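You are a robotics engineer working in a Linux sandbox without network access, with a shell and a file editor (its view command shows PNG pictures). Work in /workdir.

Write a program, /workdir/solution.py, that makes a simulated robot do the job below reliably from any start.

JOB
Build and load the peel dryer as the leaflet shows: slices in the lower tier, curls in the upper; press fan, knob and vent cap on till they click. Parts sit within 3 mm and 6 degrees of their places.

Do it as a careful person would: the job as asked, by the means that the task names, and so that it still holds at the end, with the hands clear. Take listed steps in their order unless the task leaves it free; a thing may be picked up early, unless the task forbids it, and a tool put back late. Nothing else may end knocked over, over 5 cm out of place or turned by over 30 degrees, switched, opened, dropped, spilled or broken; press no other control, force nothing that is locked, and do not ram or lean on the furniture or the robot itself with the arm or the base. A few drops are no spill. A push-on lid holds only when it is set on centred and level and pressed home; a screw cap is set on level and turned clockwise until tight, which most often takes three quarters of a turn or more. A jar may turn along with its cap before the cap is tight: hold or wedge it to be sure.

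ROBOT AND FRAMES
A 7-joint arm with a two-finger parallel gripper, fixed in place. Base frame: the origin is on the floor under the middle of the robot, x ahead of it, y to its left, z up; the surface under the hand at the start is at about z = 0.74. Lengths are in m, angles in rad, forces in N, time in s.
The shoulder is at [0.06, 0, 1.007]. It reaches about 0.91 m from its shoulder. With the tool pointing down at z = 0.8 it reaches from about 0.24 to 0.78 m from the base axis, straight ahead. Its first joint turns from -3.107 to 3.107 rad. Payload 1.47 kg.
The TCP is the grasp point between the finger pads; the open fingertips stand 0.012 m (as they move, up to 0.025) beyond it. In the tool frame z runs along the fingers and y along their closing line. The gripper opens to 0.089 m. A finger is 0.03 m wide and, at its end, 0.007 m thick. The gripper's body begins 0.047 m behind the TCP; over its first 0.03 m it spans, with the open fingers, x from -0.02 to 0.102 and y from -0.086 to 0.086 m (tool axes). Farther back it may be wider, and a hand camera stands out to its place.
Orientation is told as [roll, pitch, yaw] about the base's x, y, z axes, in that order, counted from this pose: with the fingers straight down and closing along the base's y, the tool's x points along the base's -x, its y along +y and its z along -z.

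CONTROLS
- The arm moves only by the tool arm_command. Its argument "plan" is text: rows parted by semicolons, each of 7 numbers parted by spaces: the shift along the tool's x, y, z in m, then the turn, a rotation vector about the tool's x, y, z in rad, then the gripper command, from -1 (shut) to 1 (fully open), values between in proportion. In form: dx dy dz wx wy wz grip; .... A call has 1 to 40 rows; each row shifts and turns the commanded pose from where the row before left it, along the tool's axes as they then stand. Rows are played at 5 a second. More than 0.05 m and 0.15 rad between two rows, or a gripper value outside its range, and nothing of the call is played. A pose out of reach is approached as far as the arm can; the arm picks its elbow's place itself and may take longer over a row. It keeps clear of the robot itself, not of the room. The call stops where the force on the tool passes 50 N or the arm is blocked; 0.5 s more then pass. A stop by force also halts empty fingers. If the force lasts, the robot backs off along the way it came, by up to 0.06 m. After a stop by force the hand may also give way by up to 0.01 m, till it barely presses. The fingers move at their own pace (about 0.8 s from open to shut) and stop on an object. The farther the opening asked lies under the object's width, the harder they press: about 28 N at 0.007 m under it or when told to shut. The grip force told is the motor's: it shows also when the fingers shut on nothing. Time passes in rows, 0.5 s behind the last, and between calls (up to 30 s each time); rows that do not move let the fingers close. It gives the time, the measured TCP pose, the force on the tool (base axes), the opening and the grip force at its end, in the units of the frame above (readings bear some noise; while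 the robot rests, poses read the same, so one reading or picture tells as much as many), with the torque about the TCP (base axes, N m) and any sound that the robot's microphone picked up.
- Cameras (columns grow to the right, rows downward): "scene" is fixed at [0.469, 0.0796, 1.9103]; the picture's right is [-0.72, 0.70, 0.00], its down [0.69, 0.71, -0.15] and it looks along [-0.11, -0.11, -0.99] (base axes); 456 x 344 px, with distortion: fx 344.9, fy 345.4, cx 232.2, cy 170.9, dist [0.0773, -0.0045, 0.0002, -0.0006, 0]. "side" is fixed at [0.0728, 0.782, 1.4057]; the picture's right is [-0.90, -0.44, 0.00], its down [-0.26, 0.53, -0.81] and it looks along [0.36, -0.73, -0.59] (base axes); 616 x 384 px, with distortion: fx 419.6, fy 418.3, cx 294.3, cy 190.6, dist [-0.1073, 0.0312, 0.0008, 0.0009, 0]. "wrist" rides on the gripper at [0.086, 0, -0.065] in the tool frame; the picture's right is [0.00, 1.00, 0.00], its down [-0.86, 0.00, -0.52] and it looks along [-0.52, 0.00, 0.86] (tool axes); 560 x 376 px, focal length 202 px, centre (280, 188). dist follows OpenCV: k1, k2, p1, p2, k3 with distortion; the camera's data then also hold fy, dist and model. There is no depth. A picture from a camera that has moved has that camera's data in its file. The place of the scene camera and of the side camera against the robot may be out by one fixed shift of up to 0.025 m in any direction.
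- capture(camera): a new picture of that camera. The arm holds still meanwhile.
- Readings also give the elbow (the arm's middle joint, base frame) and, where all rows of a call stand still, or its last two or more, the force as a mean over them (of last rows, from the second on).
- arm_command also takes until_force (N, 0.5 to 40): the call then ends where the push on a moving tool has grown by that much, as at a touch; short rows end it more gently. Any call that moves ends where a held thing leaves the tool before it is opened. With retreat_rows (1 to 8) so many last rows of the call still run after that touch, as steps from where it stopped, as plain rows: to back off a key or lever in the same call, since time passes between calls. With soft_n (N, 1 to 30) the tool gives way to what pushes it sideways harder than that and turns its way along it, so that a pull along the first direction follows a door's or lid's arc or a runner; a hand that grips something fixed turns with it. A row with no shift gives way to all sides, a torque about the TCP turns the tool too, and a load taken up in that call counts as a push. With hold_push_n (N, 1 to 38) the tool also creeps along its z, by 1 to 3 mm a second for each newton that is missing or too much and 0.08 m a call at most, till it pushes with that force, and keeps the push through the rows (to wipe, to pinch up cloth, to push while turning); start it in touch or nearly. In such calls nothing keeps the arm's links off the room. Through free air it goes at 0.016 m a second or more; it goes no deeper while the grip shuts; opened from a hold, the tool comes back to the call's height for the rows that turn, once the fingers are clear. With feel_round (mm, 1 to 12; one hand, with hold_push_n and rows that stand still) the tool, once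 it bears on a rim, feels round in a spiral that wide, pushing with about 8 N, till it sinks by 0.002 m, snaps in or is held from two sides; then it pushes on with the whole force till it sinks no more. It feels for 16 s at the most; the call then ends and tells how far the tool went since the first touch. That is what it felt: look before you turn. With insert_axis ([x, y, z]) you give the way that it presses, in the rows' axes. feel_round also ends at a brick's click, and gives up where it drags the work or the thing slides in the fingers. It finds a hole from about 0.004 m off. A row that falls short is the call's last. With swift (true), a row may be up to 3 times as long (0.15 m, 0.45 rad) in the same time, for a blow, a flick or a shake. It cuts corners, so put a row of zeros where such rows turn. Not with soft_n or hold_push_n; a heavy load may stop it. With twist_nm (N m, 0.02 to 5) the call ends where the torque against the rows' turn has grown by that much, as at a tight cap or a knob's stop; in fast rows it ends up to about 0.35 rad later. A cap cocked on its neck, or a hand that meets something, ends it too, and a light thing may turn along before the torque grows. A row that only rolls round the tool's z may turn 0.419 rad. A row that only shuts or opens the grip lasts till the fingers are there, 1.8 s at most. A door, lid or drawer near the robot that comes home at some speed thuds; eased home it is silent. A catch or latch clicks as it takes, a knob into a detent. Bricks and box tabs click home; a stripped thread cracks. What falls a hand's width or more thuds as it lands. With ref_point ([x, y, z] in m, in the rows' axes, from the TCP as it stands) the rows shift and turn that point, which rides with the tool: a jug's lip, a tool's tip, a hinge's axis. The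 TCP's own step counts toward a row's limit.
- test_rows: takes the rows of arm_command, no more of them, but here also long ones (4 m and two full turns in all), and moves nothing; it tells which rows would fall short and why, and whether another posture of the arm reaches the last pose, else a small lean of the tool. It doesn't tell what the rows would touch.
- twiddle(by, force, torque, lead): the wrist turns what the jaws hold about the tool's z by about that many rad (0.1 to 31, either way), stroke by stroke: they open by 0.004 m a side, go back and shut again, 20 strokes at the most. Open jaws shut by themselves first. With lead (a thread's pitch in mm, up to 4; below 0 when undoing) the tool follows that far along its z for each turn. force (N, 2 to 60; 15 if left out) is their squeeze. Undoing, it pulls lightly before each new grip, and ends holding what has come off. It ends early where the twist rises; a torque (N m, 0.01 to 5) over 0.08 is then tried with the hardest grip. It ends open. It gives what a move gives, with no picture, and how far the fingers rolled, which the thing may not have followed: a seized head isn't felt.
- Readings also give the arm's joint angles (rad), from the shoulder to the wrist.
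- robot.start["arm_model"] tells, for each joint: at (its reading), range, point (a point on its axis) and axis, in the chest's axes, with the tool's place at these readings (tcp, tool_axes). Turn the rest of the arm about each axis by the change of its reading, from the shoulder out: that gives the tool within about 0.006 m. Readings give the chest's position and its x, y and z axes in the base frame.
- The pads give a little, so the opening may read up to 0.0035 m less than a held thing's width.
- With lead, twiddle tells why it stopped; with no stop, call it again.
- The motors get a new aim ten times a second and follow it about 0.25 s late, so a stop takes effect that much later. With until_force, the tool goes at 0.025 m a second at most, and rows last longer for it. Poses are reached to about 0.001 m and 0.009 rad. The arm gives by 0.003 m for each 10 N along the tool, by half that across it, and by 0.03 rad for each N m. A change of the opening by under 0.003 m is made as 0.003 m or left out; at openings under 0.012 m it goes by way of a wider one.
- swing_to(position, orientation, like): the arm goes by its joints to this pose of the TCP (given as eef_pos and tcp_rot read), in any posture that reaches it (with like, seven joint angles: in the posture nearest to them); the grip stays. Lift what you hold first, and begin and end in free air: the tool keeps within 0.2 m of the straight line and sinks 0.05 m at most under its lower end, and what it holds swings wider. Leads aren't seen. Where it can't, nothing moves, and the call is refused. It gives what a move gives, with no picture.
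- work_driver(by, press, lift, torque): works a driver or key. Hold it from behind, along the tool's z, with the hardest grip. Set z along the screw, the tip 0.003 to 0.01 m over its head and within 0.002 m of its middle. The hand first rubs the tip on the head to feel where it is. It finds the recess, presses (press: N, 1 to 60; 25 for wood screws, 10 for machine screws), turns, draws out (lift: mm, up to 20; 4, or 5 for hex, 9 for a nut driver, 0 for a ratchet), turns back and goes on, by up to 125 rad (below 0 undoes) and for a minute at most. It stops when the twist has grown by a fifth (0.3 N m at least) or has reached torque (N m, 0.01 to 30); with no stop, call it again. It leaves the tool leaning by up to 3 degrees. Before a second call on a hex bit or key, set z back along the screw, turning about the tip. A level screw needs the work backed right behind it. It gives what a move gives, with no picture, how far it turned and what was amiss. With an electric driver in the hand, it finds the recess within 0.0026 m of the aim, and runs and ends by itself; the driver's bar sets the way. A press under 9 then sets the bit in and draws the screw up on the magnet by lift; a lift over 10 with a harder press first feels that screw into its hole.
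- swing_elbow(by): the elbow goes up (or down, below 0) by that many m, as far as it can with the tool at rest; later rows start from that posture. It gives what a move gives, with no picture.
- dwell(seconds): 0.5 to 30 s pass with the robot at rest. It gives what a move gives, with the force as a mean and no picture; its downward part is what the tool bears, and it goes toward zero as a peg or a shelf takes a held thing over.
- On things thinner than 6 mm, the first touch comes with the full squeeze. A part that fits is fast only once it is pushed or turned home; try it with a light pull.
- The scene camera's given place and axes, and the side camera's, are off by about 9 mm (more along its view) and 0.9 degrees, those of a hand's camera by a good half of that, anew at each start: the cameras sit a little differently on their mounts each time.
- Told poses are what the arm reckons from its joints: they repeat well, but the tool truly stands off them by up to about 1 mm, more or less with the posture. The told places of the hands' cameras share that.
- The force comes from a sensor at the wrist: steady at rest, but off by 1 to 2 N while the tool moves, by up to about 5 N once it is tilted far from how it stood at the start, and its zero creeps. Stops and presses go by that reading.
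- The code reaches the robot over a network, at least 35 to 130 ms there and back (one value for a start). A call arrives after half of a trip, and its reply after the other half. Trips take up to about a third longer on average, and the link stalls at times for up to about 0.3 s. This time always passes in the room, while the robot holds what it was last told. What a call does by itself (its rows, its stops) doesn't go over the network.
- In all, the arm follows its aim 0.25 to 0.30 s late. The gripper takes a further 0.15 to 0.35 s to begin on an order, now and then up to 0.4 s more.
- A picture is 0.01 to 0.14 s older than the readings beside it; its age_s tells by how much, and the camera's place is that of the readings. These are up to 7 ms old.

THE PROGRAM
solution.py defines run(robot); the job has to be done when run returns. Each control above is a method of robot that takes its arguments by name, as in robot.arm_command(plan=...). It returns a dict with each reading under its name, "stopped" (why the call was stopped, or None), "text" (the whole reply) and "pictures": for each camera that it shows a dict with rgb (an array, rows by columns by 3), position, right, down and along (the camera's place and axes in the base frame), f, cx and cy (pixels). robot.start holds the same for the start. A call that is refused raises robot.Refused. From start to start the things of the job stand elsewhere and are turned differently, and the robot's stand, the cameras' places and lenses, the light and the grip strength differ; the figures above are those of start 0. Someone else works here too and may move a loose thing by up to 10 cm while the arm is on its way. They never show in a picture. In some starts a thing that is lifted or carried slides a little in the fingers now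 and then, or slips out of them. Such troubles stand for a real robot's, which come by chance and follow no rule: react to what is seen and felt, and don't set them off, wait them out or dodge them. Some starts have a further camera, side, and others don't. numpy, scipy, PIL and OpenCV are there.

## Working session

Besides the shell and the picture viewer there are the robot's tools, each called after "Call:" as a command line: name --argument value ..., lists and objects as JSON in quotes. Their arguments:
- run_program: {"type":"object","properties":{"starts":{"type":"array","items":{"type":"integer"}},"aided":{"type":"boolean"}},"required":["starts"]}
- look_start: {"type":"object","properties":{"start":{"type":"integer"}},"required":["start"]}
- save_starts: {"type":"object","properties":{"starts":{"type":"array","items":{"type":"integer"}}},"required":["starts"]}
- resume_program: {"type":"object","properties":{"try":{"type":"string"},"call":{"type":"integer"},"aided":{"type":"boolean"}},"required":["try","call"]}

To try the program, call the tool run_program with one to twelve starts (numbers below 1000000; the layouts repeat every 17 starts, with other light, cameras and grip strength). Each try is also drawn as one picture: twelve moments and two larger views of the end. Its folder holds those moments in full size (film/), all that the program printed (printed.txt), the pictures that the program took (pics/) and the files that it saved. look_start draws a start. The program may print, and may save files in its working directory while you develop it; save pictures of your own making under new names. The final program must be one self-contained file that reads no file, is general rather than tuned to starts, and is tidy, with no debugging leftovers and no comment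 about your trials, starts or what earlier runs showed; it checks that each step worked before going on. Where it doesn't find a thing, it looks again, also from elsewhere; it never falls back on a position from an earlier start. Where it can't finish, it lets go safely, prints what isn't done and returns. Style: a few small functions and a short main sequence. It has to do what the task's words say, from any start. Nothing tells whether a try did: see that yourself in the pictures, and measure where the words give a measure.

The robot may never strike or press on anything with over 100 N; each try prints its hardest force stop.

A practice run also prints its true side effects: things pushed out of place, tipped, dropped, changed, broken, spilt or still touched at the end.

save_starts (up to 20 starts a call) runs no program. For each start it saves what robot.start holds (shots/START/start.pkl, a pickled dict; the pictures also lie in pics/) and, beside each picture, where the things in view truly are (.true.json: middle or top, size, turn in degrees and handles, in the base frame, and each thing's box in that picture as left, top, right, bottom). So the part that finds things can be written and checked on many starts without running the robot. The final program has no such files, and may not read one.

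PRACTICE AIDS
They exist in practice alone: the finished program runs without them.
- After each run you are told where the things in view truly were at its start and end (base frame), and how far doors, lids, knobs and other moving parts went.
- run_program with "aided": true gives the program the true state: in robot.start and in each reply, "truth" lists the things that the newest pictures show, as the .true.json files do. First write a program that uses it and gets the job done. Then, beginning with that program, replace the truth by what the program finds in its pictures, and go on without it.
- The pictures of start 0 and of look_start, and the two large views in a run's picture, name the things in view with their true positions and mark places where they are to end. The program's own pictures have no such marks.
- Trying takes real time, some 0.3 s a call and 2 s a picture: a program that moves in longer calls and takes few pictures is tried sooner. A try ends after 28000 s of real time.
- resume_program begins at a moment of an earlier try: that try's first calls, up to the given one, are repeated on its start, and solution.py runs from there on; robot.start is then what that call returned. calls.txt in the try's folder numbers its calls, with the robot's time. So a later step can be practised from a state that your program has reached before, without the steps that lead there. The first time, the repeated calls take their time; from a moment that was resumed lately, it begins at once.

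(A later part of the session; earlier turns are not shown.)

```bash
cd /workdir && cat src/e_arm.py src/f_bench.py
```

```text
# ---------------------------------------------------------------- moving

class Arm:
    """The robot's controls in terms of hand poses, with a model of its joints."""
    TOOL = np.array([-1.0, 1.0, -1.0])

    def __init__(self, robot):
        self.robot, self.asked, self.sounds = robot, 89.0, ""
        self.model = {name: np.array(value, float) for name, value in robot.start["arm_model"].items()}
        self.read(robot.start)
        self.aim = self.hand

    def read(self, reply):
        self.hand = pose(*np.multiply(reply["eef_pos"], 1000), *reply["tcp_rot"])
        self.opening, self.squeeze = reply["opening"] * 1000, reply["grasp_force"]
        self.joints, self.force, self.stopped = np.array(reply["joint angles"]), np.array(reply["force"]), reply.get("stopped") or ""
        self.sounds += str(reply.get("heard") or "")

    def forward(self, joints):
        """The hand's pose at these joint angles, and its Jacobian."""
        R, shift, axes, points = np.eye(3), np.array(self.robot.start["chest position"]), [], []
        for axis, point, turn in zip(self.model["axis"], self.model["point"], joints - self.model["at"]):
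            axes.append(R @ axis)
            points.append(R @ point + shift)
            R = R @ cv2.Rodrigues(axis * turn)[0]
            shift = points[-1] - R @ point
        T, tcp = np.eye(4), R @ self.model["tcp"] + shift
        T[:3, :3], T[:3, 3] = R @ self.model["tool_axes"].T * self.TOOL, tcp * 1000
        return T, np.c_[np.cross(axes, tcp - points), axes].T

    def joints_for(self, T):
        """Joint angles, elbow up and well within their ranges, that reach T; None if there are none."""
        joints = np.array([bearing(T), 0.3, 0, 2.0, 0, 0.9, (bearing(T) - np.arctan2(-T[0, 1], T[1, 1])) % (2 * pi) - pi])
        for _ in range(15):
            at, J = self.forward(joints)
            miss = np.r_[(T - at)[:3, 3] / 1000, cv2.Rodrigues(T[:3, :3] @ at[:3, :3].T)[0][:, 0]]
            if np.abs(miss).max() < 1e-4:
                low, high = self.model["range"].T
                return joints if (joints > low + 0.2).all() and (joints < high - 0.2).all() and joints[1] > -0.6 and joints[3] > 0.68 else None
            J[:, 2] = 0
            step = np.linalg.solve(J.T @ J + 1e-4 * np.eye(7), J.T @ miss)
            joints = joints + step * min(1, 0.5 / np.abs(step).max())
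        return None

    def reaches(self, *poses):
        return all(self.joints_for(T) is not None for T in poses)

    def holds(self):
        return self.squeeze > 1 and self.opening > 3

    def slid(self):
        """Whether the last call ended because the held part stirred in the fingers, though they still have it."""
        if "left the tool" in self.stopped and not self.holds():
            raise Trouble("the part slipped out of the fingers")
        return "left the tool" in self.stopped

    def arc(self, start, end, pace):
        """The poses that the hand passes on its way by the joints, about pace mm apart."""
        a, b = self.joints if start is self.hand else self.joints_for(start), self.joints_for(end)
        return [self.forward(joints)[0] for joints in np.linspace(a, b, int(max(distance(start, end), 220 * np.abs(b - a).max()) / pace) + 3)]

    def swing(self, T):
        try:
            self.read(self.robot.swing_to(position=(T[:3, 3] / 1000).tolist(), orientation=numbers(T)[3:].tolist(),
                                          like=self.joints_for(T).tolist()))
            self.aim = self.hand if self.stopped else T
        except self.robot.Refused:
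            self.follow(self.arc(self.hand, T, 20)[1:])
        if self.slid():
            self.move(T)
        if self.stopped:
            raise Trouble(f"the arm was stopped: {self.stopped}")

    def play(self, rows, **options):
        grip = self.asked / 44.5 - 1
        self.read(self.robot.arm_command(plan="; ".join(" ".join(f"{x:.6f}" for x in (*row, grip)) for row in rows), **options))
        if self.stopped:
            self.aim = self.hand

    def follow(self, path, **options):
        """Goes through the poses, one a row. Returns whether it got to the last unhindered."""
        while path:
            part = path[:40]
            self.play([twist(A, B) * np.r_[self.TOOL / 1000, self.TOOL] for A, B in zip([self.aim] + part, part)], **options)
            if self.slid():
                part, self.stopped = part[:1 + np.argmin([distance(T, self.hand) + 100 * angle(T, self.hand) for T in part])], ""
            elif self.stopped:
                return False
            else:
                self.aim = part[-1]
            path = path[len(part):]
        return True

    def move(self, T, pace=12, **options):
        """Goes straight to T, pace mm a row. Returns whether it got there unhindered."""
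        rest, arrived = self.force, self.follow(between(self.aim, T, pace), **options)
        if norm(self.force - rest) < 2.5 and norm(rest) < 6:
            self.aim = pose(*0.25 * (self.hand - self.aim)[:3, 3]) @ self.aim
        return arrived

    def grip(self, opening):
        self.asked = float(np.clip(opening, 0, 89))
        self.play(np.zeros((3, 6)))

    def feel_round(self):
        """Pushes down lightly and circles until the held part sinks."""
        self.play(np.zeros((3, 6)), hold_push_n=9, feel_round=4, insert_axis=(self.hand[2, :3] * -self.TOOL).tolist())
        self.aim = self.hand


# ---------------------------------------------------------------- the bench

class Bench:
    """What is known of the bench: the dryer so far, the loose things, and what the hand holds."""
    def __init__(self, robot):
        self.arm, self.camera = Arm(robot), Camera()
        self.base, self.built, self.loose, self.leaflet = None, [], [], []
        self.held, self.grip, self.origin, self.rounds = None, None, None, 0

    def dryer(self, but=None):
        return moved([solid for thing in self.built if thing is not but for solid in thing.solids()], self.base) if self.built else []

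    def obstacles(self, but=None):
        return self.dryer() + self.leaflet + [solid for thing in self.loose if thing is not but for solid in thing.solids()]

    def look(self):
        picture = self.arm.robot.capture(camera="wrist")["pictures"]["wrist"]
        near = hand_solids(self.arm.opening) + (self.held.solids() if self.held else [])
        return View(self.camera, picture, self.arm.hand, moved(near, self.arm.hand) + self.leaflet)

    def bulk(self):
        """Points on the hand and on what it holds."""
        held = [apply(self.held.pose, self.held.kind.bounds * [k, k, 1]) for k in (1, 0.65, 0.3)] if self.held else []
        return np.vstack([hand_points(self.arm.opening), *held])

    def travel(self, target):
        """Swings to the target by the lowest route that keeps clear of everything known."""
        arm, points, solids = self.arm, self.bulk(), self.obstacles() + [box(-2000, 2000, -2000, 2000, 0, TABLE + 8)]

        def raised(T, height):
            options = (pose(-back * np.cos(bearing(T)), -back * np.sin(bearing(T)), max(height - T[2, 3], 0)) @ T
                       for back in (0, 40, -40, 80, -80, 120, -120, 180, 240))
            return [option for option in options if arm.reaches(option)][:1]

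        def room(route):
            return min(clearance(apply(T, points), solids) for A, B in zip([arm.hand] + route, route) for T in arm.arc(A, B, 20)[1:])

        if not arm.reaches(target):
            raise Trouble("out of reach")
        wanted, best = min(20, 0.7 * min(clearance(apply(T, points), solids) for T in (arm.hand, target))), None
        for height in (0, TABLE + 150, TABLE + 220, TABLE + 290, TABLE + 360):
            route = [via for T in (arm.hand, target) if T[2, 3] < height for via in raised(T, height)] + [target]
            best = max(best or (-np.inf,), (room(route), route), key=lambda option: option[0])
            if best[0] >= wanted:
                break
        if best[0] < min(wanted, 3):
            raise Trouble("no clear way")
        for T in best[1]:
            arm.swing(T)

    def carry(self, target):
        """Takes the held part to the target steadily and low, so that it is not flung and cannot fall far."""
        arm, points, solids = self.arm, self.bulk(), self.obstacles()

        def lowest(T):
            at = apply(T, points) - [0, 0, T[2, 3]]
            heights = TABLE + np.arange(40, 300, 5) - at[:, 2].min()
            return next((z for z in heights if clearance(at + [0, 0, z], solids) > 12), np.inf)

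        path = arm.arc(arm.hand, target, 15) if arm.reaches(target) else []
        needs = np.array([lowest(T) for T in path])
        if path and needs.max() < np.inf:
            needs[[0, -1]] = np.maximum(needs[[0, -1]], [arm.hand[2, 3], target[2, 3]])
            for k, T in enumerate(path):
                T[2, 3] = (needs - 15 * np.maximum(np.abs(np.arange(len(path)) - k) - 1, 0)).max()
            arm.follow(between(arm.aim, path[1], 12) + path[2:] + between(path[-1], target, 12))
        self.travel(target)

    def look_from(self, poses):
        views = []
        for T in poses:
            try:
                self.travel(T)
                views.append(self.look())
            except Trouble:
                continue
        return views

    def overviews(self, azimuth):
        """Pictures of the whole bench, from other spots in each round."""
        shift, self.rounds = (0, 9, -9)[self.rounds % 3], self.rounds + 1
        spots = [(-32, 440, 0), (-26, 620, 35), (0, 540, 35), (26, 620, 35), (32, 440, 0)]
        return self.look_from(pose(yaw=azimuth + radians(turn + shift)) @ pose(reach, 0, TABLE + 320 + abs(3 * shift), pitch=radians(lean), yaw=pi)
                              for turn, reach, lean in spots)

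    def refresh(self, views, span):
        """Brings the list of loose things up to date with what these pictures show."""
        views, found = [view.behind(self.dryer()) for view in views], []
        for thing in self.loose:
            showing = [view for view in views if view.sees(apply(thing.pose, thing.kind.outline[:, :3])).mean() > 0.8]
            found.append(settle(thing.kind, thing.pose, showing, trust=TRUST) if showing else thing)
        for view, kind in product(views, [kind for kind in LOOSE if sum(thing.kind is kind for thing in self.built) < kind.count]):
            for T in view.search(kind, pose(*apply(view.hand, [-50, 0, 0])[:2], TABLE + 8), span):
                known = any(thing.kind is kind and thing.score > 0.7 and apart(thing.pose, T) < 12 for thing in found)
                if not known and apart(T, self.base) > 70 and likeness(kind, T, [view]) > 0.15:
                    found.append(settle(kind, T, [view] + [other for other in views if other is not view], (0, -8, 7)))
        self.loose = distinct(found)

    def survey(self):
        self.refresh(self.overviews(np.arctan2(self.base[1, 3], self.base[0, 3])), 400)

    def hunt(self, kinds, spot):
        """Looks closely under a spot for a part that may have come to rest at any height and tilt."""
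        x, y, z = spot[:3, 3]
        spots = (pose(x, y, z, pitch=lean, yaw=bearing(spot) + pi + turn) @ pose(50, 0, 140) for lean in (0.2, 0.7) for turn in (0, 1.1, -1.1))
        views = [view.behind(self.dryer()) for view in self.look_from([T for T in spots if self.arm.reaches(T)][:3])]
        level, known = [pose(x, y, height) for height in np.arange(TABLE, z + 5, 9)], [thing.pose for thing in self.loose if thing.kind in kinds]
        known += [self.base @ thing.pose for thing in self.built if thing.kind in kinds]

        def new(T):
            return all(distance(T, other) > 15 for other in known)

        found = []
        for planes in (level, [T for plane in level for T in leaning(plane, (0.3, 0.65), 8)]):
            starts = [(kind, T) for view, kind, plane in product(views[:1], kinds, planes) for T in view.search(kind, plane, 110) if new(T)]
            starts.sort(key=lambda start: -likeness(*start, views))
            found += [thing for thing in (settle(*start, views, tilts=(0.35, 0.7)) for start in starts[:8]) if new(thing.pose)]
            if any(thing.score > 0.7 for thing in found):
                break
        self.loose += distinct(found)[:1]

    def begin(self):
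        """Finds the base, calibrates the camera on it, and finds the leaflet and the parts."""
        start = np.arctan2(self.arm.hand[1, 3], self.arm.hand[0, 3])
        for turn in (0, 0.7, -0.7, 1.4, -1.4):
            first = self.look_from([pose(yaw=start + turn) @ pose(430, 0, TABLE + 390, pitch=radians(15), yaw=pi)])
            found = [settle(BASE, T, first) for view in first for T in view.search(BASE, pose(*view.hand[:2, 3], TABLE), 520)]
            base = max(found, key=lambda thing: thing.score, default=None)
            if base and base.score > 0.65:
                break
        else:
            raise Trouble("the base was not found")
        x, y, _, _, _, yaw = numbers(base.pose)
        far = self.overviews(np.arctan2(y, x))
        self.find_leaflet(far, pose(x, y, TABLE, yaw=bearing(base.pose)))
        near = self.look_from(pose(x, y, TABLE + height, yaw=bearing(base.pose) + radians(turn)) @ pose(25)
                              for turn, height in ((45, 260), (135, 190), (225, 260), (315, 190)))
        self.base = calibrate(self.camera, near + first + far[::2], pose(x, y, TABLE, yaw=yaw))
        self.built = [Thing(BASE, np.eye(4))]
        self.refresh([view.behind(self.leaflet) for view in first + far], 400)

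    def find_leaflet(self, views, near):
        fits = [fit(LEAFLET, T, views, [20, 20, 2, 0.005, 0.02, 0.1]) for view in views for T in view.search(LEAFLET, near, 450)[:2]]
        best = max(fits, key=lambda T: likeness(LEAFLET, T, views), default=None)
        if best is not None and likeness(LEAFLET, best, views) > 0.6:
            self.leaflet = moved(LEAFLET.solids, best)

    def track(self, views):
        """Measures anew where the dryer stands, by its topmost frame."""
        top = [thing for thing in self.built if thing.kind in (BASE, TIER, LID)][-1]
        kind, was = top.kind, pose(*self.base[:2, 3], TABLE, yaw=numbers(self.base)[5]) @ top.pose
        views, slack = [view.behind(self.dryer(but=top)) for view in views], [5, 5, 0.7, 0.002, 0.002, 0.05]
        T = fit(kind, was, views, slack)
        if likeness(kind, T, views, TRUST) < 0.6:
            starts = [nearest_turn(start, was, kind.period) for view in views for start in view.search(kind, was, 120)]
            T = max([T] + [fit(kind, start, views, slack) for start in starts], key=lambda T: likeness(kind, T, views, TRUST))
        if likeness(kind, T, views, TRUST) < 0.4:
            raise Trouble("the dryer is not clearly seen")
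        self.base = T @ inv(top.pose)

    def watch_held(self, view):
        """Measures how the held part sits in the fingers; a slide is believed only where it shows plainly."""
        kind, was, views = self.held.kind, self.held.pose, [view.in_hand(hand_solids(self.arm.opening))]
        if not self.arm.holds():
            raise Trouble(f"the {kind.name} is no longer in the fingers")
        if kind is FILTER:
            return
        turn, tilt = 0.1 * bool(kind.period), 0.01 if kind.radius > 50 else 0.002
        T = fit(kind, was, views, [2, 2, 0.1, tilt, tilt, turn])
        slid = max((fit(kind, pose(z=-drop) @ was, views, [1.5, 1.5, 4, 0.06, 0.06, turn]) for drop in (0, 3, 6, 9)),
                   key=lambda T: support(kind, T, views))
        if apart(T, was) > 2 or support(kind, slid, views) > support(kind, T, views) + (0.03 if kind.radius > 50 else 0.15):
            T = slid
        elif kind.radius < 50:
            T = pose(0.7 * (was - T)[0, 3]) @ T
        self.held = Thing(kind, T, support(kind, T, views))
```

```bash
cd /workdir && cat src/g_job.py
```

```text
# ---------------------------------------------------------------- planning

HOVER = 14
RETRIES = 8


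def grip_pose(grip, spin, lean, offset, rise):
    """The hand's pose on a part, with the fingers' low corner at the wanted height."""
    corner = np.copysign(min(15 * np.cos(lean), 1.5 / np.tan(abs(lean) + 1e-6)), lean)
    return (pose(yaw=spin) @ pose(corner + offset, 0, grip.tips + rise, pitch=lean)
            @ pose(-np.copysign(15, lean), 0, fingertip(grip.width)))


def spread(grip, taking):
    """The opening with which the fingers come to a part or leave it."""
    return grip.width + ((10 if grip.soft else 16) if taking else (4.5 if grip.soft else 9))


def top_view(kind, hand):
    return hand @ pose(50, 0, 200 if kind.radius > 50 else 150)


def seat_view(kind, hand):
    return pose(z=80 if kind.radius > 50 else 60) @ hand @ pose(30)


def crowding(points, poses, solids):
    """A cost that grows as the hand comes near to things."""
    room = min(clearance(apply(T, points), solids) for T in poses)
    return np.inf if room < 0.2 else 6 / min(room, 12) - 0.5


def awkwardness(hand):
    """A cost for leaning the hand and for turning its camera toward the robot."""
    lean = np.arccos(min(hand[2, 2], 1))
    return lean * (5 + 2 * lean) + 0.3 * (1 + np.cos(numbers(hand)[5] - bearing(hand))) if lean < 1.25 else np.inf


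def cheapest(options, extra):
    """Of (cost, choice) pairs, the one that is cheapest with the extra cost added."""
    best = (np.inf, None)
    for cost, choice in sorted(options, key=lambda option: option[0]):
        if cost >= best[0]:
            break
        best = min(best, (cost + extra(choice, best[0] - cost), choice), key=lambda option: option[0])
    return best


def plan_seat(bench, step, seats, grip, held):
    """The cost, and the seat turned as it suits the hand, for a part that sits in the hand at held."""
    points, solids = hand_points(spread(grip, False)), bench.obstacles()

    def hand(seat):
        return bench.base @ seat @ pose(z=step.fall) @ inv(held)

    def extra(seat, limit):
        T = hand(seat)
        cost = crowding(points, [T, pose(z=15) @ T, T @ pose(z=25)], solids)
        return cost if cost < limit and bench.arm.reaches(T, seat_view(step.kind, T)) else np.inf

    return cheapest([(awkwardness(hand(seat @ turn)), seat @ turn) for seat in seats for turn in step.kind.turns], extra)


def plan_grip(bench, step, seats, part, steady, rough=False):
    """The hand's pose on the part that serves best both to take it and to seat it; if rough, as though it lay level."""
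    grip, at, seating = GRIPS[part.kind], levelled(part.pose) if rough else part.pose, {}
    floor = box(-2000, 2000, -2000, 2000, 0, TABLE - 8 * (at[2, 2] > 0.99))
    points, solids = hand_points(spread(grip, True)), bench.obstacles(but=part) + [floor]

    def extra(choice, limit):
        T = at @ grip_pose(grip, *choice)
        way = [T, T @ pose(z=20), T @ pose(z=45), pose(z=50) @ T, pose(z=90) @ T] + [top_view(part.kind, T)] * (not steady)
        cost = crowding(points, way, solids) if bench.arm.reaches(*way[::2], way[-1]) else np.inf
        shape = (choice[0] * bool(part.kind.period), *choice[1:])
        if cost < limit and shape not in seating:
            seating[shape] = plan_seat(bench, step, seats, grip, inv(grip_pose(grip, *shape)) @ grip.upright)[0]
        return cost + seating.get(shape, np.inf)

    def cost(choice):
        T = at @ grip_pose(grip, *choice)
        return awkwardness(T) + 0.5 * choice[3] + steady * angle(T, bench.arm.hand)

    leans = radians([0, 10, 20, 30, 37, 44, 50, 56, -10, -20, -30])
    choice = cheapest([(cost(choice), choice) for choice in product(grip.spins, leans, grip.offsets, (0, 2))], extra)[1]
    if choice is None:
        raise Trouble(f"there is no way to grip the {part.kind.name}")
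    return at @ grip_pose(grip, *choice)


# ---------------------------------------------------------------- taking

def choose(bench, step, seats):
    """The part of the step's kind to take next, and the hand's pose on it; None if there is none."""
    parts = [thing for thing in bench.loose if thing.kind in step.forms]
    for part in sorted(parts, key=lambda thing: (thing.score < 0.6, apart(thing.pose, bench.base))):
        with suppress(Trouble):
            return part, plan_grip(bench, step, seats, part, 0, rough=True)
    return None, None


def find(bench, step, seats):
    """Goes to look down on a part of the step's kind. Returns the part and the picture."""
    for attempt in range(6):
        part, hand = choose(bench, step, seats)
        if part is None:
            bench.hunt(step.forms, bench.base @ step.seats[0] @ pose(z=50)) if attempt % 3 == 2 else bench.survey()
            continue
        bench.travel(top_view(part.kind, hand))
        view = bench.look()
        bench.refresh([view], 150)
        for thing in bench.loose:
            if thing.kind is part.kind and apart(thing.pose, part.pose) < 15:
                return thing, view
    raise Trouble(f"no {step.kind.name} was found that can be gripped")


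def measure(bench, step, seats, part, top):
    """Looks at the part from where the fingers will come at it. Returns the hand's pose on it."""
    views, hand = [top.behind(bench.dryer())], plan_grip(bench, step, seats, part, 1, rough=True)
    for _ in range(3):
        bench.travel(hand @ pose(z=45))
        views.append(bench.look().behind(bench.dryer()))
        part.pose = settle(part.kind, part.pose, views, (0, -4, 4), TRUST, (0.35, 0.7)).pose
        if support(part.kind, part.pose, views[-1:]) < 0.35:
            raise Trouble(f"the {part.kind.name} has moved")
        hand = plan_grip(bench, step, seats, part, 3)
        if angle(hand, bench.arm.hand) < 0.3:
            break
    return hand


def close(arm, grip):
    """Shuts the fingers on the part: firmly, or on food just enough to hold it. Returns whether they have it."""
    if not grip.soft:
        arm.grip(grip.width - 8)
        return abs(arm.opening - grip.width) < 4
    asked = grip.width - 2.3
    for _ in range(5):
        arm.grip(asked)
        if arm.squeeze > 3:
            return True
        asked -= min((4.3 - arm.squeeze) / 2.2, 1)
        arm.grip(grip.width + 4)
    return False


def take(bench, step, seats):
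    """Finds a part, grips it and lifts it."""
    part, top = find(bench, step, seats)
    arm, grip, part.score = bench.arm, GRIPS[part.kind], 0.5
    arm.grip(spread(grip, True))
    hand = measure(bench, step, seats, part, top)
    bench.travel(hand @ pose(z=35))
    if not arm.move(hand, 2.5, until_force=5):
        arm.move(arm.hand @ pose(z=1.5))
        if distance(arm.hand, hand) > 6:
            raise Trouble(f"the fingers met something on the way to the {part.kind.name}")
    if not close(arm, grip):
        raise Trouble(f"the fingers missed the {part.kind.name}")
    bench.loose.remove(part)
    bench.held, bench.grip, bench.origin = Thing(step.kind, inv(arm.hand) @ part.pose @ grip.upright), grip, arm.hand
    if not arm.move(pose(z=25) @ arm.aim, 5):
        raise Trouble(f"the {part.kind.name} did not lift")


def let_go(bench):
    arm = bench.arm
    arm.grip(max(spread(bench.grip, False), arm.opening + 4) if bench.held else arm.opening + 4)
    bench.held = None
    arm.move(arm.aim @ pose(z=25), 5)
    arm.move(pose(z=40) @ arm.aim)


def recover(bench, step):
    """Sets down what the hand holds where it came from, takes the hand clear, and sees where the part now lies."""
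    arm, held = bench.arm, bench.held
    if held:
        with suppress(Trouble):
            if arm.holds():
                bench.carry(pose(z=30) @ bench.origin)
        with suppress(Trouble):
            if arm.holds() and arm.move(pose(z=(bench.origin - arm.aim)[2, 3] + 10) @ arm.aim, 3, until_force=4):
                arm.move(pose(z=-14) @ arm.aim, 0.8, until_force=3)
        spot = arm.hand @ held.pose
    let_go(bench)
    if held:
        bench.hunt(step.forms, pose(z=10) @ spot)


# ---------------------------------------------------------------- seating

def standoff(kind, error):
    """How far above their places the points of a part are, given its pose in its seat's frame."""
    return apply(error, kind.bounds)[:, 2] - kind.bounds[:, 2]


def lower(bench, step, seat, attempt):
    """Leads the held part down into its seat, a little differently at each attempt. Returns whether it went in."""
    arm, kind, place = bench.arm, step.kind, bench.base @ seat
    nudge = pose(*0.6 * np.sqrt(attempt) * np.array([np.cos(2.4 * attempt), np.sin(2.4 * attempt)]))
    corner = nearest_turn(pose(), inv(seat) if kind is FILTER else inv(bench.held.pose) @ pose(yaw=pi / 4 + pi * attempt), kind.period)
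    way = [pose(z=step.entry) @ corner @ stage @ inv(corner) for stage in step.way]
    goal = step.fall if step.soft else step.fall - 4

    def hand(shift):
        return place @ nudge @ shift @ inv(bench.held.pose)

    def height():
        if kind.radius > 50:
            bench.watch_held(bench.look())
        return standoff(kind, inv(place) @ arm.hand @ bench.held.pose).max()

    if kind is FILTER:
        # The first touch on the pocket tells how far the filter hangs out of the fingers.
        arm.move(hand(pose(z=6) @ way.pop(0)), 1, until_force=4)
        arm.move(hand(pose(z=-1) @ way[0]), 0.5, until_force=2.5)
        bench.held.pose = inv(arm.hand) @ pose(z=min((hand(way[0]) - arm.hand)[2, 3] + 0.8, 0)) @ arm.hand @ bench.held.pose
    if way:
        all(arm.move(hand(stage), 1, until_force=12) for stage in way)
        if height() > step.entry - 1:
            return False
    else:
        arm.move(hand(pose(z=step.entry + 3)), 2, until_force=3)
    arm.move(hand(pose(z=goal)), 0.6, until_force=3)
    if step.clicks and height() > step.entry - 3:
        arm.feel_round()
    if height() > (step.fall + 2.5 if step.soft else step.entry - 2):
        return False
    if step.top and "snap" not in arm.sounds:
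        arm.move(pose(z=goal - height()) @ arm.aim, 0.8, until_force=16)
        arm.move(arm.hand)
    return True


def seat_part(bench, step, seats):
    """Carries the held part to a seat, sets it in and lets go."""
    arm = bench.arm

    def hand(height):
        return bench.base @ seat @ pose(z=height) @ inv(bench.held.pose)

    for _ in range(3):
        seat, was = plan_seat(bench, step, seats, bench.grip, bench.held.pose)[1], bench.base
        if seat is None:
            raise Trouble(f"the {step.kind.name} cannot be seated as it is held")
        bench.carry(seat_view(step.kind, hand(step.fall)))
        above = bench.look()
        bench.watch_held(above)
        bench.track([above])
        if apart(was, bench.base) < 10:
            break
    for attempt in range(6):
        arm.move(hand(step.entry + HOVER), 5, until_force=4)
        near = bench.look()
        bench.watch_held(near)
        bench.track([near] if attempt else [above, near])
        if lower(bench, step, seat, attempt):
            return let_go(bench)
        arm.move(pose(z=step.entry + 4 - standoff(step.kind, inv(bench.base @ seat) @ arm.hand @ bench.held.pose).min()) @ arm.aim, 4)
    raise Trouble(f"the {step.kind.name} does not go in")


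def reach_down(bench, kind, top, opening):
    """Brings the fingertips over a point of the dryer, turned as there is room. Returns the hand's pose on it."""
    points, solids, top = hand_points(opening), bench.obstacles(), top @ pose(z=fingertip(opening))
    hand = cheapest([(awkwardness(top @ turn), top @ turn) for turn in kind.turns],
                    lambda T, _: crowding(points, [T], solids) if bench.arm.reaches(T, T @ pose(z=70)) else np.inf)[1]
    if hand is None:
        raise Trouble("the fingers cannot reach the part in the dryer")
    bench.arm.grip(opening)
    bench.travel(hand @ pose(z=70))
    return hand


def press_home(bench, step):
    """Presses on the part's top with shut fingers, harder by stages. Returns whether it went home."""
    arm = bench.arm
    if "snap" in arm.sounds:
        return True
    bench.built = [thing for thing in bench.built if thing.kind is not step.kind]
    hand = reach_down(bench, step.kind, bench.base @ step.seats[0] @ pose(*step.top), 0)
    arm.move(hand @ pose(z=step.entry + 2), 5, until_force=5)
    rest, touched = arm.force, not arm.move(hand @ pose(z=-4), 0.8, until_force=4)
    target = arm.hand
    while touched and "snap" not in arm.sounds and (arm.force - rest)[2] < 37 and (hand - target)[2, 3] < 18:
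        if not step.clicks and (arm.hand - hand)[2, 3] < 0:
            break
        target = pose(*0.1 * (arm.force - rest)[:2], -1.5) @ target
        touched = arm.move(target, 0.8)
    home = "snap" in arm.sounds if step.clicks else touched and abs(arm.hand - hand)[2, 3] < 2
    arm.move(hand @ pose(z=70), 6)
    arm.grip(60)
    return home


def coax(bench, thing, seat):
    """Slides a piece of food to its seat under a light touch of the fingertips."""
    arm, height = bench.arm, thing.kind.bounds[:, 2].max()
    hand = reach_down(bench, thing.kind, pose(*apply(thing.pose, [0, 0, height / 2]) + [0, 0, height / 2 + 4]), 14)
    arm.move(hand, 4, until_force=3)
    if not arm.move(hand @ pose(z=-8), 0.3, until_force=2):
        arm.move(pose(*(bench.base @ seat - thing.pose)[:2, 3]) @ arm.aim, 0.4, hold_push_n=2)
        arm.aim = arm.hand
    arm.move(pose(z=60) @ arm.aim, 5)
    arm.grip(60)


# ---------------------------------------------------------------- checking

def look_over(bench, step):
    """Pictures of the step's seats from two spots; the dryer's place is measured anew in them."""
    middle = bench.base @ np.mean(step.seats, axis=0)
    outline, solids = apply(middle, step.kind.outline[:, :3]), bench.dryer()

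    def spots(turn):
        above = pose(*middle[:3, 3], yaw=bearing(bench.base) + pi + turn)
        return [above @ pose(50, 0, 150, pitch=0.2), above @ pose(-35, 0, 120, pitch=0.2)]

    def cost(turn):
        return abs(turn) + 4 * hidden(outline, (spots(turn)[1] @ bench.camera.mount)[:3, 3], solids).mean()

    for turn in sorted(np.arange(-4, 4) * pi / 4, key=cost):
        views = bench.look_from(spots(turn)) if bench.arm.reaches(*spots(turn)) else []
        with suppress(Trouble):
            if len(views) == 2:
                if step.kind not in (TIER, LID):
                    bench.track(views)
                return [view.behind(bench.dryer()) for view in views]
    raise Trouble("the dryer cannot be looked over")


def inspect(bench, step, tolerance):
    """Counts the parts that sit in the step's seats as built, others there as loose. Returns the food that lies awry."""
    bench.built = [thing for thing in bench.built if not any(thing.pose is seat for seat in step.seats)]
    kind, views, awry = step.kind, look_over(bench, step), []
    starts = [bench.base @ seat for seat in step.seats] + views[0].search(kind, bench.base @ np.mean(step.seats, axis=0), 75)
    for thing in distinct(settle(kind, T, views, np.arange(0, step.entry + 3, 4), TRUST) for T in starts):
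        bench.loose = [other for other in bench.loose if other.kind is not kind or distance(other.pose, thing.pose) > 20]
        seat = min(step.seats, key=lambda seat: apart(bench.base @ seat, thing.pose))
        error = inv(bench.base @ seat) @ thing.pose
        lift = np.abs(standoff(kind, error)).max()
        if step.soft and apart(error, pose()) < 25 and not any(other.pose is seat for other in bench.built):
            if lift < 4:
                thing.pose = fit(kind, bench.base @ seat @ pose(*error[:2, 3]), views, [3, 3, 0.2, 0.002, 0.002, 0])
            awry += [(thing, seat)] * bool(lift >= 4 or apart(thing.pose, bench.base @ seat) > tolerance)
        elif step.soft or apart(error, pose()) > 8 or lift > (step.entry if step.top else 4):
            bench.loose.append(thing)
            continue
        bench.built.append(Thing(kind, seat))
    return awry


def carry_out(bench, step):
    """Does one step of the leaflet, trying again until it is seen, felt or heard to be done."""
    def free():
        return [seat for seat in step.seats if not any(thing.pose is seat for thing in bench.built)]

    bench.arm.sounds, awry = "", []
    for attempt in range(len(step.seats) + RETRIES):
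        try:
            for thing, seat in awry:
                bench.built = [other for other in bench.built if other.pose is not seat]
                coax(bench, thing, seat)
            if free() and not awry:
                take(bench, step, free())
                seat_part(bench, step, free())
            if step.top and press_home(bench, step):
                return bench.built.append(Thing(step.kind, step.seats[0]))
        except Trouble as trouble:
            print(f"Trying again: {trouble}.")
            recover(bench, step)
        awry = inspect(bench, step, 1.7 + 0.1 * attempt)
        if not (free() or awry or step.top):
            return None
    raise Trouble(f"the {step.kind.name} could not be fitted")


def run(robot):
    bench, left = Bench(robot), list(STEPS)
    try:
        bench.begin()
        while left:
            carry_out(bench, left[0])
            left.pop(0)
        print("The dryer is built and loaded.")
    except (Trouble, robot.Refused) as trouble:
        print(f"Stopped: {trouble}. Not done: {', '.join(step.kind.name for step in left)}.")
```

```bash
cd /workdir && cat build.sh debug.py dev.py resume.py step.sh bench_at.py; ls runs | tail -40
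```

```text
cd /workdir; cat src/[a-z]_*.py > solution.py; [ "$1" = final ] || cat debug.py >> solution.py; python -c "import ast;ast.parse(open('solution.py').read())"


# ---- development only
import pickle, time, traceback
LOG, TRUE = [], {}
np.set_printoptions(suppress=True, linewidth=250)
def _n(T): return (numbers(T) * [1, 1, 1, 57.3, 57.3, 57.3]).round(1).tolist()
_out = open('log.txt', 'w')
def say(*a): print(*a, file=_out, flush=True)
def _wrap(owner, name, after=None, before=None):
    get = (lambda: owner[name]) if isinstance(owner, dict) else (lambda: getattr(owner, name))
    f = get()
    def g(*a, **k):
        state = before(*a, **k) if before else None
        try: r = f(*a, **k)
        except Trouble as t:
            say('   !!', name, t); raise
        if after: after(r, state, *a, **k)
        return r
    owner.__setitem__(name, g) if isinstance(owner, dict) else setattr(owner, name, g)
CALLS, FORCES = [0], []
def _read(r, s, arm, reply):
    arm.last = reply; CALLS[0] += 1; FORCES.append(reply['force'][2])
    if reply.get('heard') or reply.get('stopped'): say('      heard', reply.get('heard'), 'stopped', reply.get('stopped'), reply['force'], reply.get('torque'))
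_wrap(Arm, 'read', _read)
def _truth(b, kind, T):
    names = {'air filter': FILTER, 'fan guard': GUARD, 'drying tier': TIER, 'mandarin slice': SLICE, 'peel curl': CURL, 'dryer lid': LID, 'fan': FAN, 'vent cap': CAP}
    mid = apply(T, [0, 0, kind.bounds[:, 2].max() / 2])
    d = [np.multiply(t['centre'], 1000) - mid for t in TRUE.get('last') or [] if names.get(t['name']) is kind and 'centre' in t]
    return (min(d, key=norm) @ b.arm.hand[:3, :3]).round(1).tolist() if d else ''
def _look(v, s, b):
    CALLS[0] += 1
    v.index = len(LOG)
    LOG.append(dict(rgb=(v.image * 255).round().astype(np.uint8), f=v.focal, cx=v.centre[0], cy=v.centre[1], hand=v.hand, opening=b.arm.opening, solids=v.solids,
                    base=b.base, held=b.held and (b.held.kind.name, b.held.pose), built=[(t.kind.name, t.pose) for t in b.built],
                    loose=[(t.kind.name, t.pose, t.score) for t in b.loose], mount=b.camera.mount, white=b.camera.white, leaflet=b.leaflet,
                    asked=b.arm.asked, origin=b.origin, grip=next((k.name for k in GRIPS if GRIPS[k] is b.grip), None), aim=b.arm.aim, truth=TRUE.get('last'), start={k: v for k, v in b.arm.robot.start.items() if k not in ('pictures', 'truth')}))
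    say('    pic', v.index, 'call', CALLS[0] - 1, 't', b.arm.last['time'], _n(v.hand))
_wrap(Bench, 'look', _look)
_wrap(Bench, 'travel')
_wrap(Arm, 'swing', None, lambda arm, T: distance(arm.hand, T) < 15 and arm.holds() and say('      drift', (T - arm.hand)[:3, 3].round(1).tolist(), (arm.joints - arm.joints_for(T)).round(2).tolist()))
_wrap(Bench, 'hunt', lambda r, s, b, kinds, spot: say('    hunt', _n(spot)[:3], [(t.kind.name, _n(t.pose), round(float(t.score), 2)) for t in b.loose if not any(t is o for o in s)]), lambda b, *a: list(b.loose))
_wrap(Bench, 'refresh', lambda r, s, b, v, span: say('    loose', [(t.kind.name, *t.pose[:3, 3].round().astype(int).tolist(), round(np.degrees(np.arccos(min(1, t.pose[2, 2])))), round(float(t.score), 2)) for t in b.loose if span > 200 or not any(t is o for o in s)]), lambda b, v, span: list(b.loose))
_wrap(Bench, 'begin', lambda r, s, b: say('BEGIN base', _n(b.base), 'mount', _n(inv(Camera().mount) @ b.camera.mount), 'leaflet', len(b.leaflet)))
def _track(r, s, b, views):
    top = [t for t in b.built if t.kind in (BASE, TIER, LID)][-1]
    say('    track', top.kind.name, _n(inv(s @ top.pose) @ b.base @ top.pose), round(likeness(top.kind, b.base @ top.pose, [v.behind(b.dryer(but=top)) for v in views], TRUST), 2))
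_wrap(Bench, 'track', _track, lambda b, v: b.base)
_wrap(Bench, 'watch_held', lambda r, s, b, *v: say('    held', _n(b.held.pose @ inv(s))[3:], (b.held.pose - s)[:3, 3].round(1).tolist(), round(b.held.score, 2), 'open', round(b.arm.opening, 1), b.arm.squeeze, 'true', _truth(b, b.held.kind, b.arm.hand @ b.held.pose)), lambda b, *v: b.held.pose)
_wrap(Arm, "move", lambda r, s, arm, T, *a, **k: (k or a == (0.8,)) and say('      move', a, k, r, 'left', (T - arm.hand)[:3, 3].round(1).tolist(), 'F', arm.last['force']))
_wrap(Arm, 'grip', lambda r, s, arm, o: say('      grip', round(o, 1), '->', round(arm.opening, 1), arm.squeeze))
_wrap(Arm, 'feel_round', lambda r, s, arm: say('      feel', (arm.hand - s)[:3, 3].round(1)), lambda arm: arm.hand)
_wrap(globals(), 'press_home', lambda r, s, b, step: say('  pressed', r, b.arm.sounds, 'max', max(FORCES, default=0)), lambda *a: FORCES.clear())
_wrap(globals(), 'lower', lambda r, s, b, step, seat, k: say('    lower', k, r, _n(inv(b.base @ seat) @ b.arm.hand @ b.held.pose)))
_wrap(globals(), 'plan_grip', lambda r, s, b, step, seats, part, *a, **k: say('    grip plan', _n(inv(part.pose) @ r), 'part', _n(part.pose), 'cpu', round(time.process_time() - s, 1)), lambda *a, **k: time.process_time())
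_wrap(globals(), 'carry_out', None, lambda b, step: say('STEP', step.kind.name))
for _name in ('take', 'seat_part', 'press_home', 'recover', 'let_go', 'coax'):
    _wrap(globals(), _name, None, lambda *a, _name=_name: say('  ' + _name, 'call', CALLS[0] - 1))
def _errors(b, step):
    base = [t for t in TRUE.get('last') or [] if t['name'] == 'peel dryer base']
    return [_truth(b, step.kind, b.base @ seat) for seat in step.seats if any(t.pose is seat for t in b.built)]
_wrap(globals(), 'inspect', lambda r, s, b, step, tol: say('  inspect', sum(t.kind is step.kind for t in b.built), 'built; awry', [_n(inv(b.base @ seat) @ t.pose) for t, seat in r], 'loose', [(_n(inv(b.base) @ t.pose), round(float(t.score), 2)) for t in b.loose if t.kind is step.kind and apart(t.pose, b.base) < 110], 'true', _errors(b, step)))
RETRIES = 5
_carry = carry_out
def carry_out(bench, step):
    try: _carry(bench, step)
    except Trouble as t:
        print('SKIP', t)
        if step.kind in (TIER, LID): raise
_run = run
def run(robot):
    t = time.time()
    capture = robot.capture
    class Spy:
        def __getattr__(s, n): return getattr(robot0, n)
        def capture(s, **k):
            r = capture(**k); TRUE['last'] = r.get('truth'); return r
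    robot0, robot = robot, Spy()
    try: _run(robot)
    except Exception:
        say(traceback.format_exc()); print(traceback.format_exc()[-600:])
    finally:
        pickle.dump(LOG, open('log.pkl', 'wb')); print('real', round(time.time() - t), 'cpu', round(time.process_time()), 'pics', len(LOG))
import glob,time,pickle
for f in sorted(glob.glob('/workdir/src/[a-z]_*.py')): exec(compile(open(f).read(),f,'exec'))
from montage import montage
np.set_printoptions(suppress=True,linewidth=200)
def mkview(cam,p):
    H=pose(*np.multiply(p['eef_pos'],1000),*p['tcp_rot'])
    v=View(cam,p,H,moved(hand_solids(p['opening']*1000),H)); v.name=p['name']; v.p=p; return v
def show(v,kind,T,half=None,out=300,gain=1.3,dots=True):
    half=half or kind.radius*1.5
    c=apply(T,[0,0,kind.outline[0,2]]);u=v.project(c);d=apply(inv(v.hand@v.camera.mount),c)[2];s=out/(2*half*v.focal/d)
    im=cv2.warpAffine(np.clip(v.image[...,::-1]/v.camera.white[::-1]*180*gain,0,255).astype(np.uint8),np.array([[s,0,out/2-s*u[0]],[0,s,out/2-s*u[1]]]),(out,out),flags=cv2.INTER_CUBIC)
    if dots:
        for a in (v.trace(kind,T)[1]-u)*s+out/2: cv2.circle(im,(int(a[0]*16),int(a[1]*16)),14,(255,0,255),-1,cv2.LINE_AA,4)
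    return im
NAMES={'peel dryer base':BASE,'air filter':FILTER,'fan guard':GUARD,'drying tier':TIER,'mandarin slice':SLICE,'peel curl':CURL,'dryer lid':LID,'fan':FAN,'vent cap':CAP}
def truepose(t):
    T=pose(t['centre'][0]*1000,t['centre'][1]*1000,t['centre'][2]*1000-t['size'][2]*500,yaw=radians(t['yaw']))
    return T@pose(-8,24) if t['name']=='peel dryer base' else T
def loadcal(n):
    from data import DATA
    L,TR=DATA[n]; cam=Camera(); cam.mount,cam.white,B=pickle.load(open('/workdir/cal.pkl','rb'))[n]
    V=[mkview(cam,p) for p in L]
    for v in V: v.solids=v.solids+moved(BASE.solids,B)
    return cam,V,TR,B
KINDS={k.name:k for k in LOOSE+[BASE,LEAFLET]}
def loadrun(name):
    d=sorted(glob.glob(f'/workdir/runs/{name}*'))[-1]; L=pickle.load(open(d+'/log.pkl','rb')); V=[]
    class Lazy(list):
        def __getitem__(s,i):
            p=L[i]; cam=Camera(); q=p if p['base'] is not None else next((r for r in L if r['base'] is not None),p); cam.mount,cam.white=q['mount'],q['white']
            v=View(cam,p,p['hand'],p['solids']); v.p=p; return v
    return Lazy(range(len(L))),L
def overlay(v,things,scale=2,gain=1.2):
    im=cv2.resize(np.clip(v.p['rgb'][...,::-1]*gain,0,255).astype(np.uint8),None,fx=scale,fy=scale,interpolation=cv2.INTER_CUBIC)
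    for k,T in things:
        for a in (v.trace(k,T)[1]+.5)*scale-.5: cv2.circle(im,(int(a[0]*16),int(a[1]*16)),14,(255,0,255),-1,cv2.LINE_AA,4)
    return im
def heldview(v): return v.in_hand(hand_solids(v.p['opening']))
"""usage: resume.py run picindex script.py  -> solution.py that restores the bench as it was at that picture and runs script's main(bench)"""
import sys,pickle,base64,glob,subprocess,re,numpy as np
run,i,script=sys.argv[1],int(sys.argv[2]),sys.argv[3]
d=sorted(glob.glob(f'/workdir/runs/{run}*'))[-1]; p=pickle.load(open(d+'/log.pkl','rb'))[i]
state={k:p.get(k) for k in ('hand','opening','base','held','built','loose','mount','white','leaflet','asked','origin','aim','grip')}
n=int(re.search(r'start(\d+)',d).group(1))
state['start']=p.get('start') or {k:v for k,v in pickle.load(open(f'/workdir/shots/{n}/start.pkl','rb')).items() if k!='pictures'}
call=int(re.search(rf'pic {i} call (\d+)',open(d+'/log.txt').read()).group(1))
subprocess.run('sh build.sh',shell=True)
open('solution.py','a').write(f'''
import base64
STATE=pickle.loads(base64.b64decode({base64.b64encode(pickle.dumps(state))!r}))
KINDS={{k.name:k for k in LOOSE+[BASE]}}
class Proxy:
    def __init__(s,r): s.r=r; s.start={{**STATE['start'],**r.start}}; s.start.update(eef_pos=(STATE['hand'][:3,3]/1000).tolist(),tcp_rot=numbers(STATE['hand'])[3:].tolist(),opening=STATE['opening']/1000)
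    def __getattr__(s,n): return getattr(s.r,n)
def run(robot):
    b=Bench(Proxy(robot)); S=STATE
    b.camera.mount,b.camera.white,b.base,b.leaflet,b.origin=S['mount'],S['white'],S['base'],S['leaflet'],S['origin']
    TRUE['robot']=robot; b.grip=GRIPS[KINDS[S['grip']]] if S['grip'] else None
    b.built=[Thing(KINDS[k],T) for k,T in S['built']]; b.loose=[Thing(KINDS[k],T,s) for k,T,s in S['loose']]
    b.held=S['held'] and Thing(KINDS[S['held'][0]],S['held'][1])
    b.arm.asked=S['asked'] if S['asked'] is not None else max(0,S['opening']-8*bool(S['held']))
    b.arm.play(np.zeros((1,6)))
    try: main(b)
    except Exception: print(traceback.format_exc()[-900:])
    finally: pickle.dump(LOG, open('log.pkl', 'wb'))
'''+open(script).read())
print('resume',d.split('/')[-1],'call',call)
# usage: step.sh run step [n-th] [width]
awk -v s="STEP $2" -v n=${3:-1} '/^STEP/{on=0} $0==s{c++; if(c==n)on=1} on' /workdir/runs/$1/log.txt | grep -v "    loose" | sed 's/stopped in row [0-9]*: the force on the tool changed by as much as was asked; the commanded pose now lies on the row.s line, as far along as the tool got/TOUCH/; s/heard None stopped//; s/{.until_force.: \([0-9.]*\)}/\1N/; s/, /,/g' | cut -c1-${4:-150}
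from dev import *
class R: pass
def bench_at(run,i):
    V,L=loadrun(run); p=L[i]; import re
    r=R(); r.start=p.get('start') or pickle.load(open(f"/workdir/shots/{re.search(r'start(\d+)',run).group(1)}/start.pkl",'rb'))
    b=Bench(r); b.camera.mount,b.camera.white,b.base,b.leaflet=p['mount'],p['white'],p['base'],p['leaflet']
    b.built=[Thing(KINDS[k],T) for k,T in p['built']]; b.loose=[Thing(KINDS[k],T,s) for k,T,s in p['loose']]; b.arm.hand=p['hand']
    return b,V,L
if __name__=='__main__':
    b,V,L=bench_at('014_start8',12)
    for t in b.loose: print(t.kind.name,numbers(t.pose)[:3].round(),round(np.hypot(t.pose[0,3]-60,t.pose[1,3])))
    knob=[t for t in b.loose if t.kind is KNOB][0]; step=STEPS[1]
    b.loose=[t for t in b.loose if t.kind is not FILTER]
    for lean in (30,37,44,50,55):
        for spin in SPINS:
            T=knob.pose@grip_pose(step,spin,radians(lean),0,0)
            ok=[b.arm.reaches(x) for x in (T,pose(z=90)@T,top_view(KNOB,T))]
            if ok[0]: print(lean,round(np.degrees(spin)),ok,round(clearance(apply(T,hand_points(43)),b.obstacles(but=knob)),1),plan_seat(b,step,inv(grip_pose(step,0,radians(lean),0,0)),step.seats)[0])
011_start5
011_start6
011_start7
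011_start8
012_start10
012_start11
012_start12
012_start13
012_start14
012_start15
012_start16
012_start17
012_start19
012_start20
012_start23
012_start9
013_start0
014_start0
014_start1
014_start4
014_start8
015_start0
016_start0
017_start1
018_start0
018_start1
018_start4
018_start8
019_start0
020_start0
021_start1
021_start10
021_start2
021_start3
021_start5
021_start6
021_start7
021_start9
022_start10
023_start10
```

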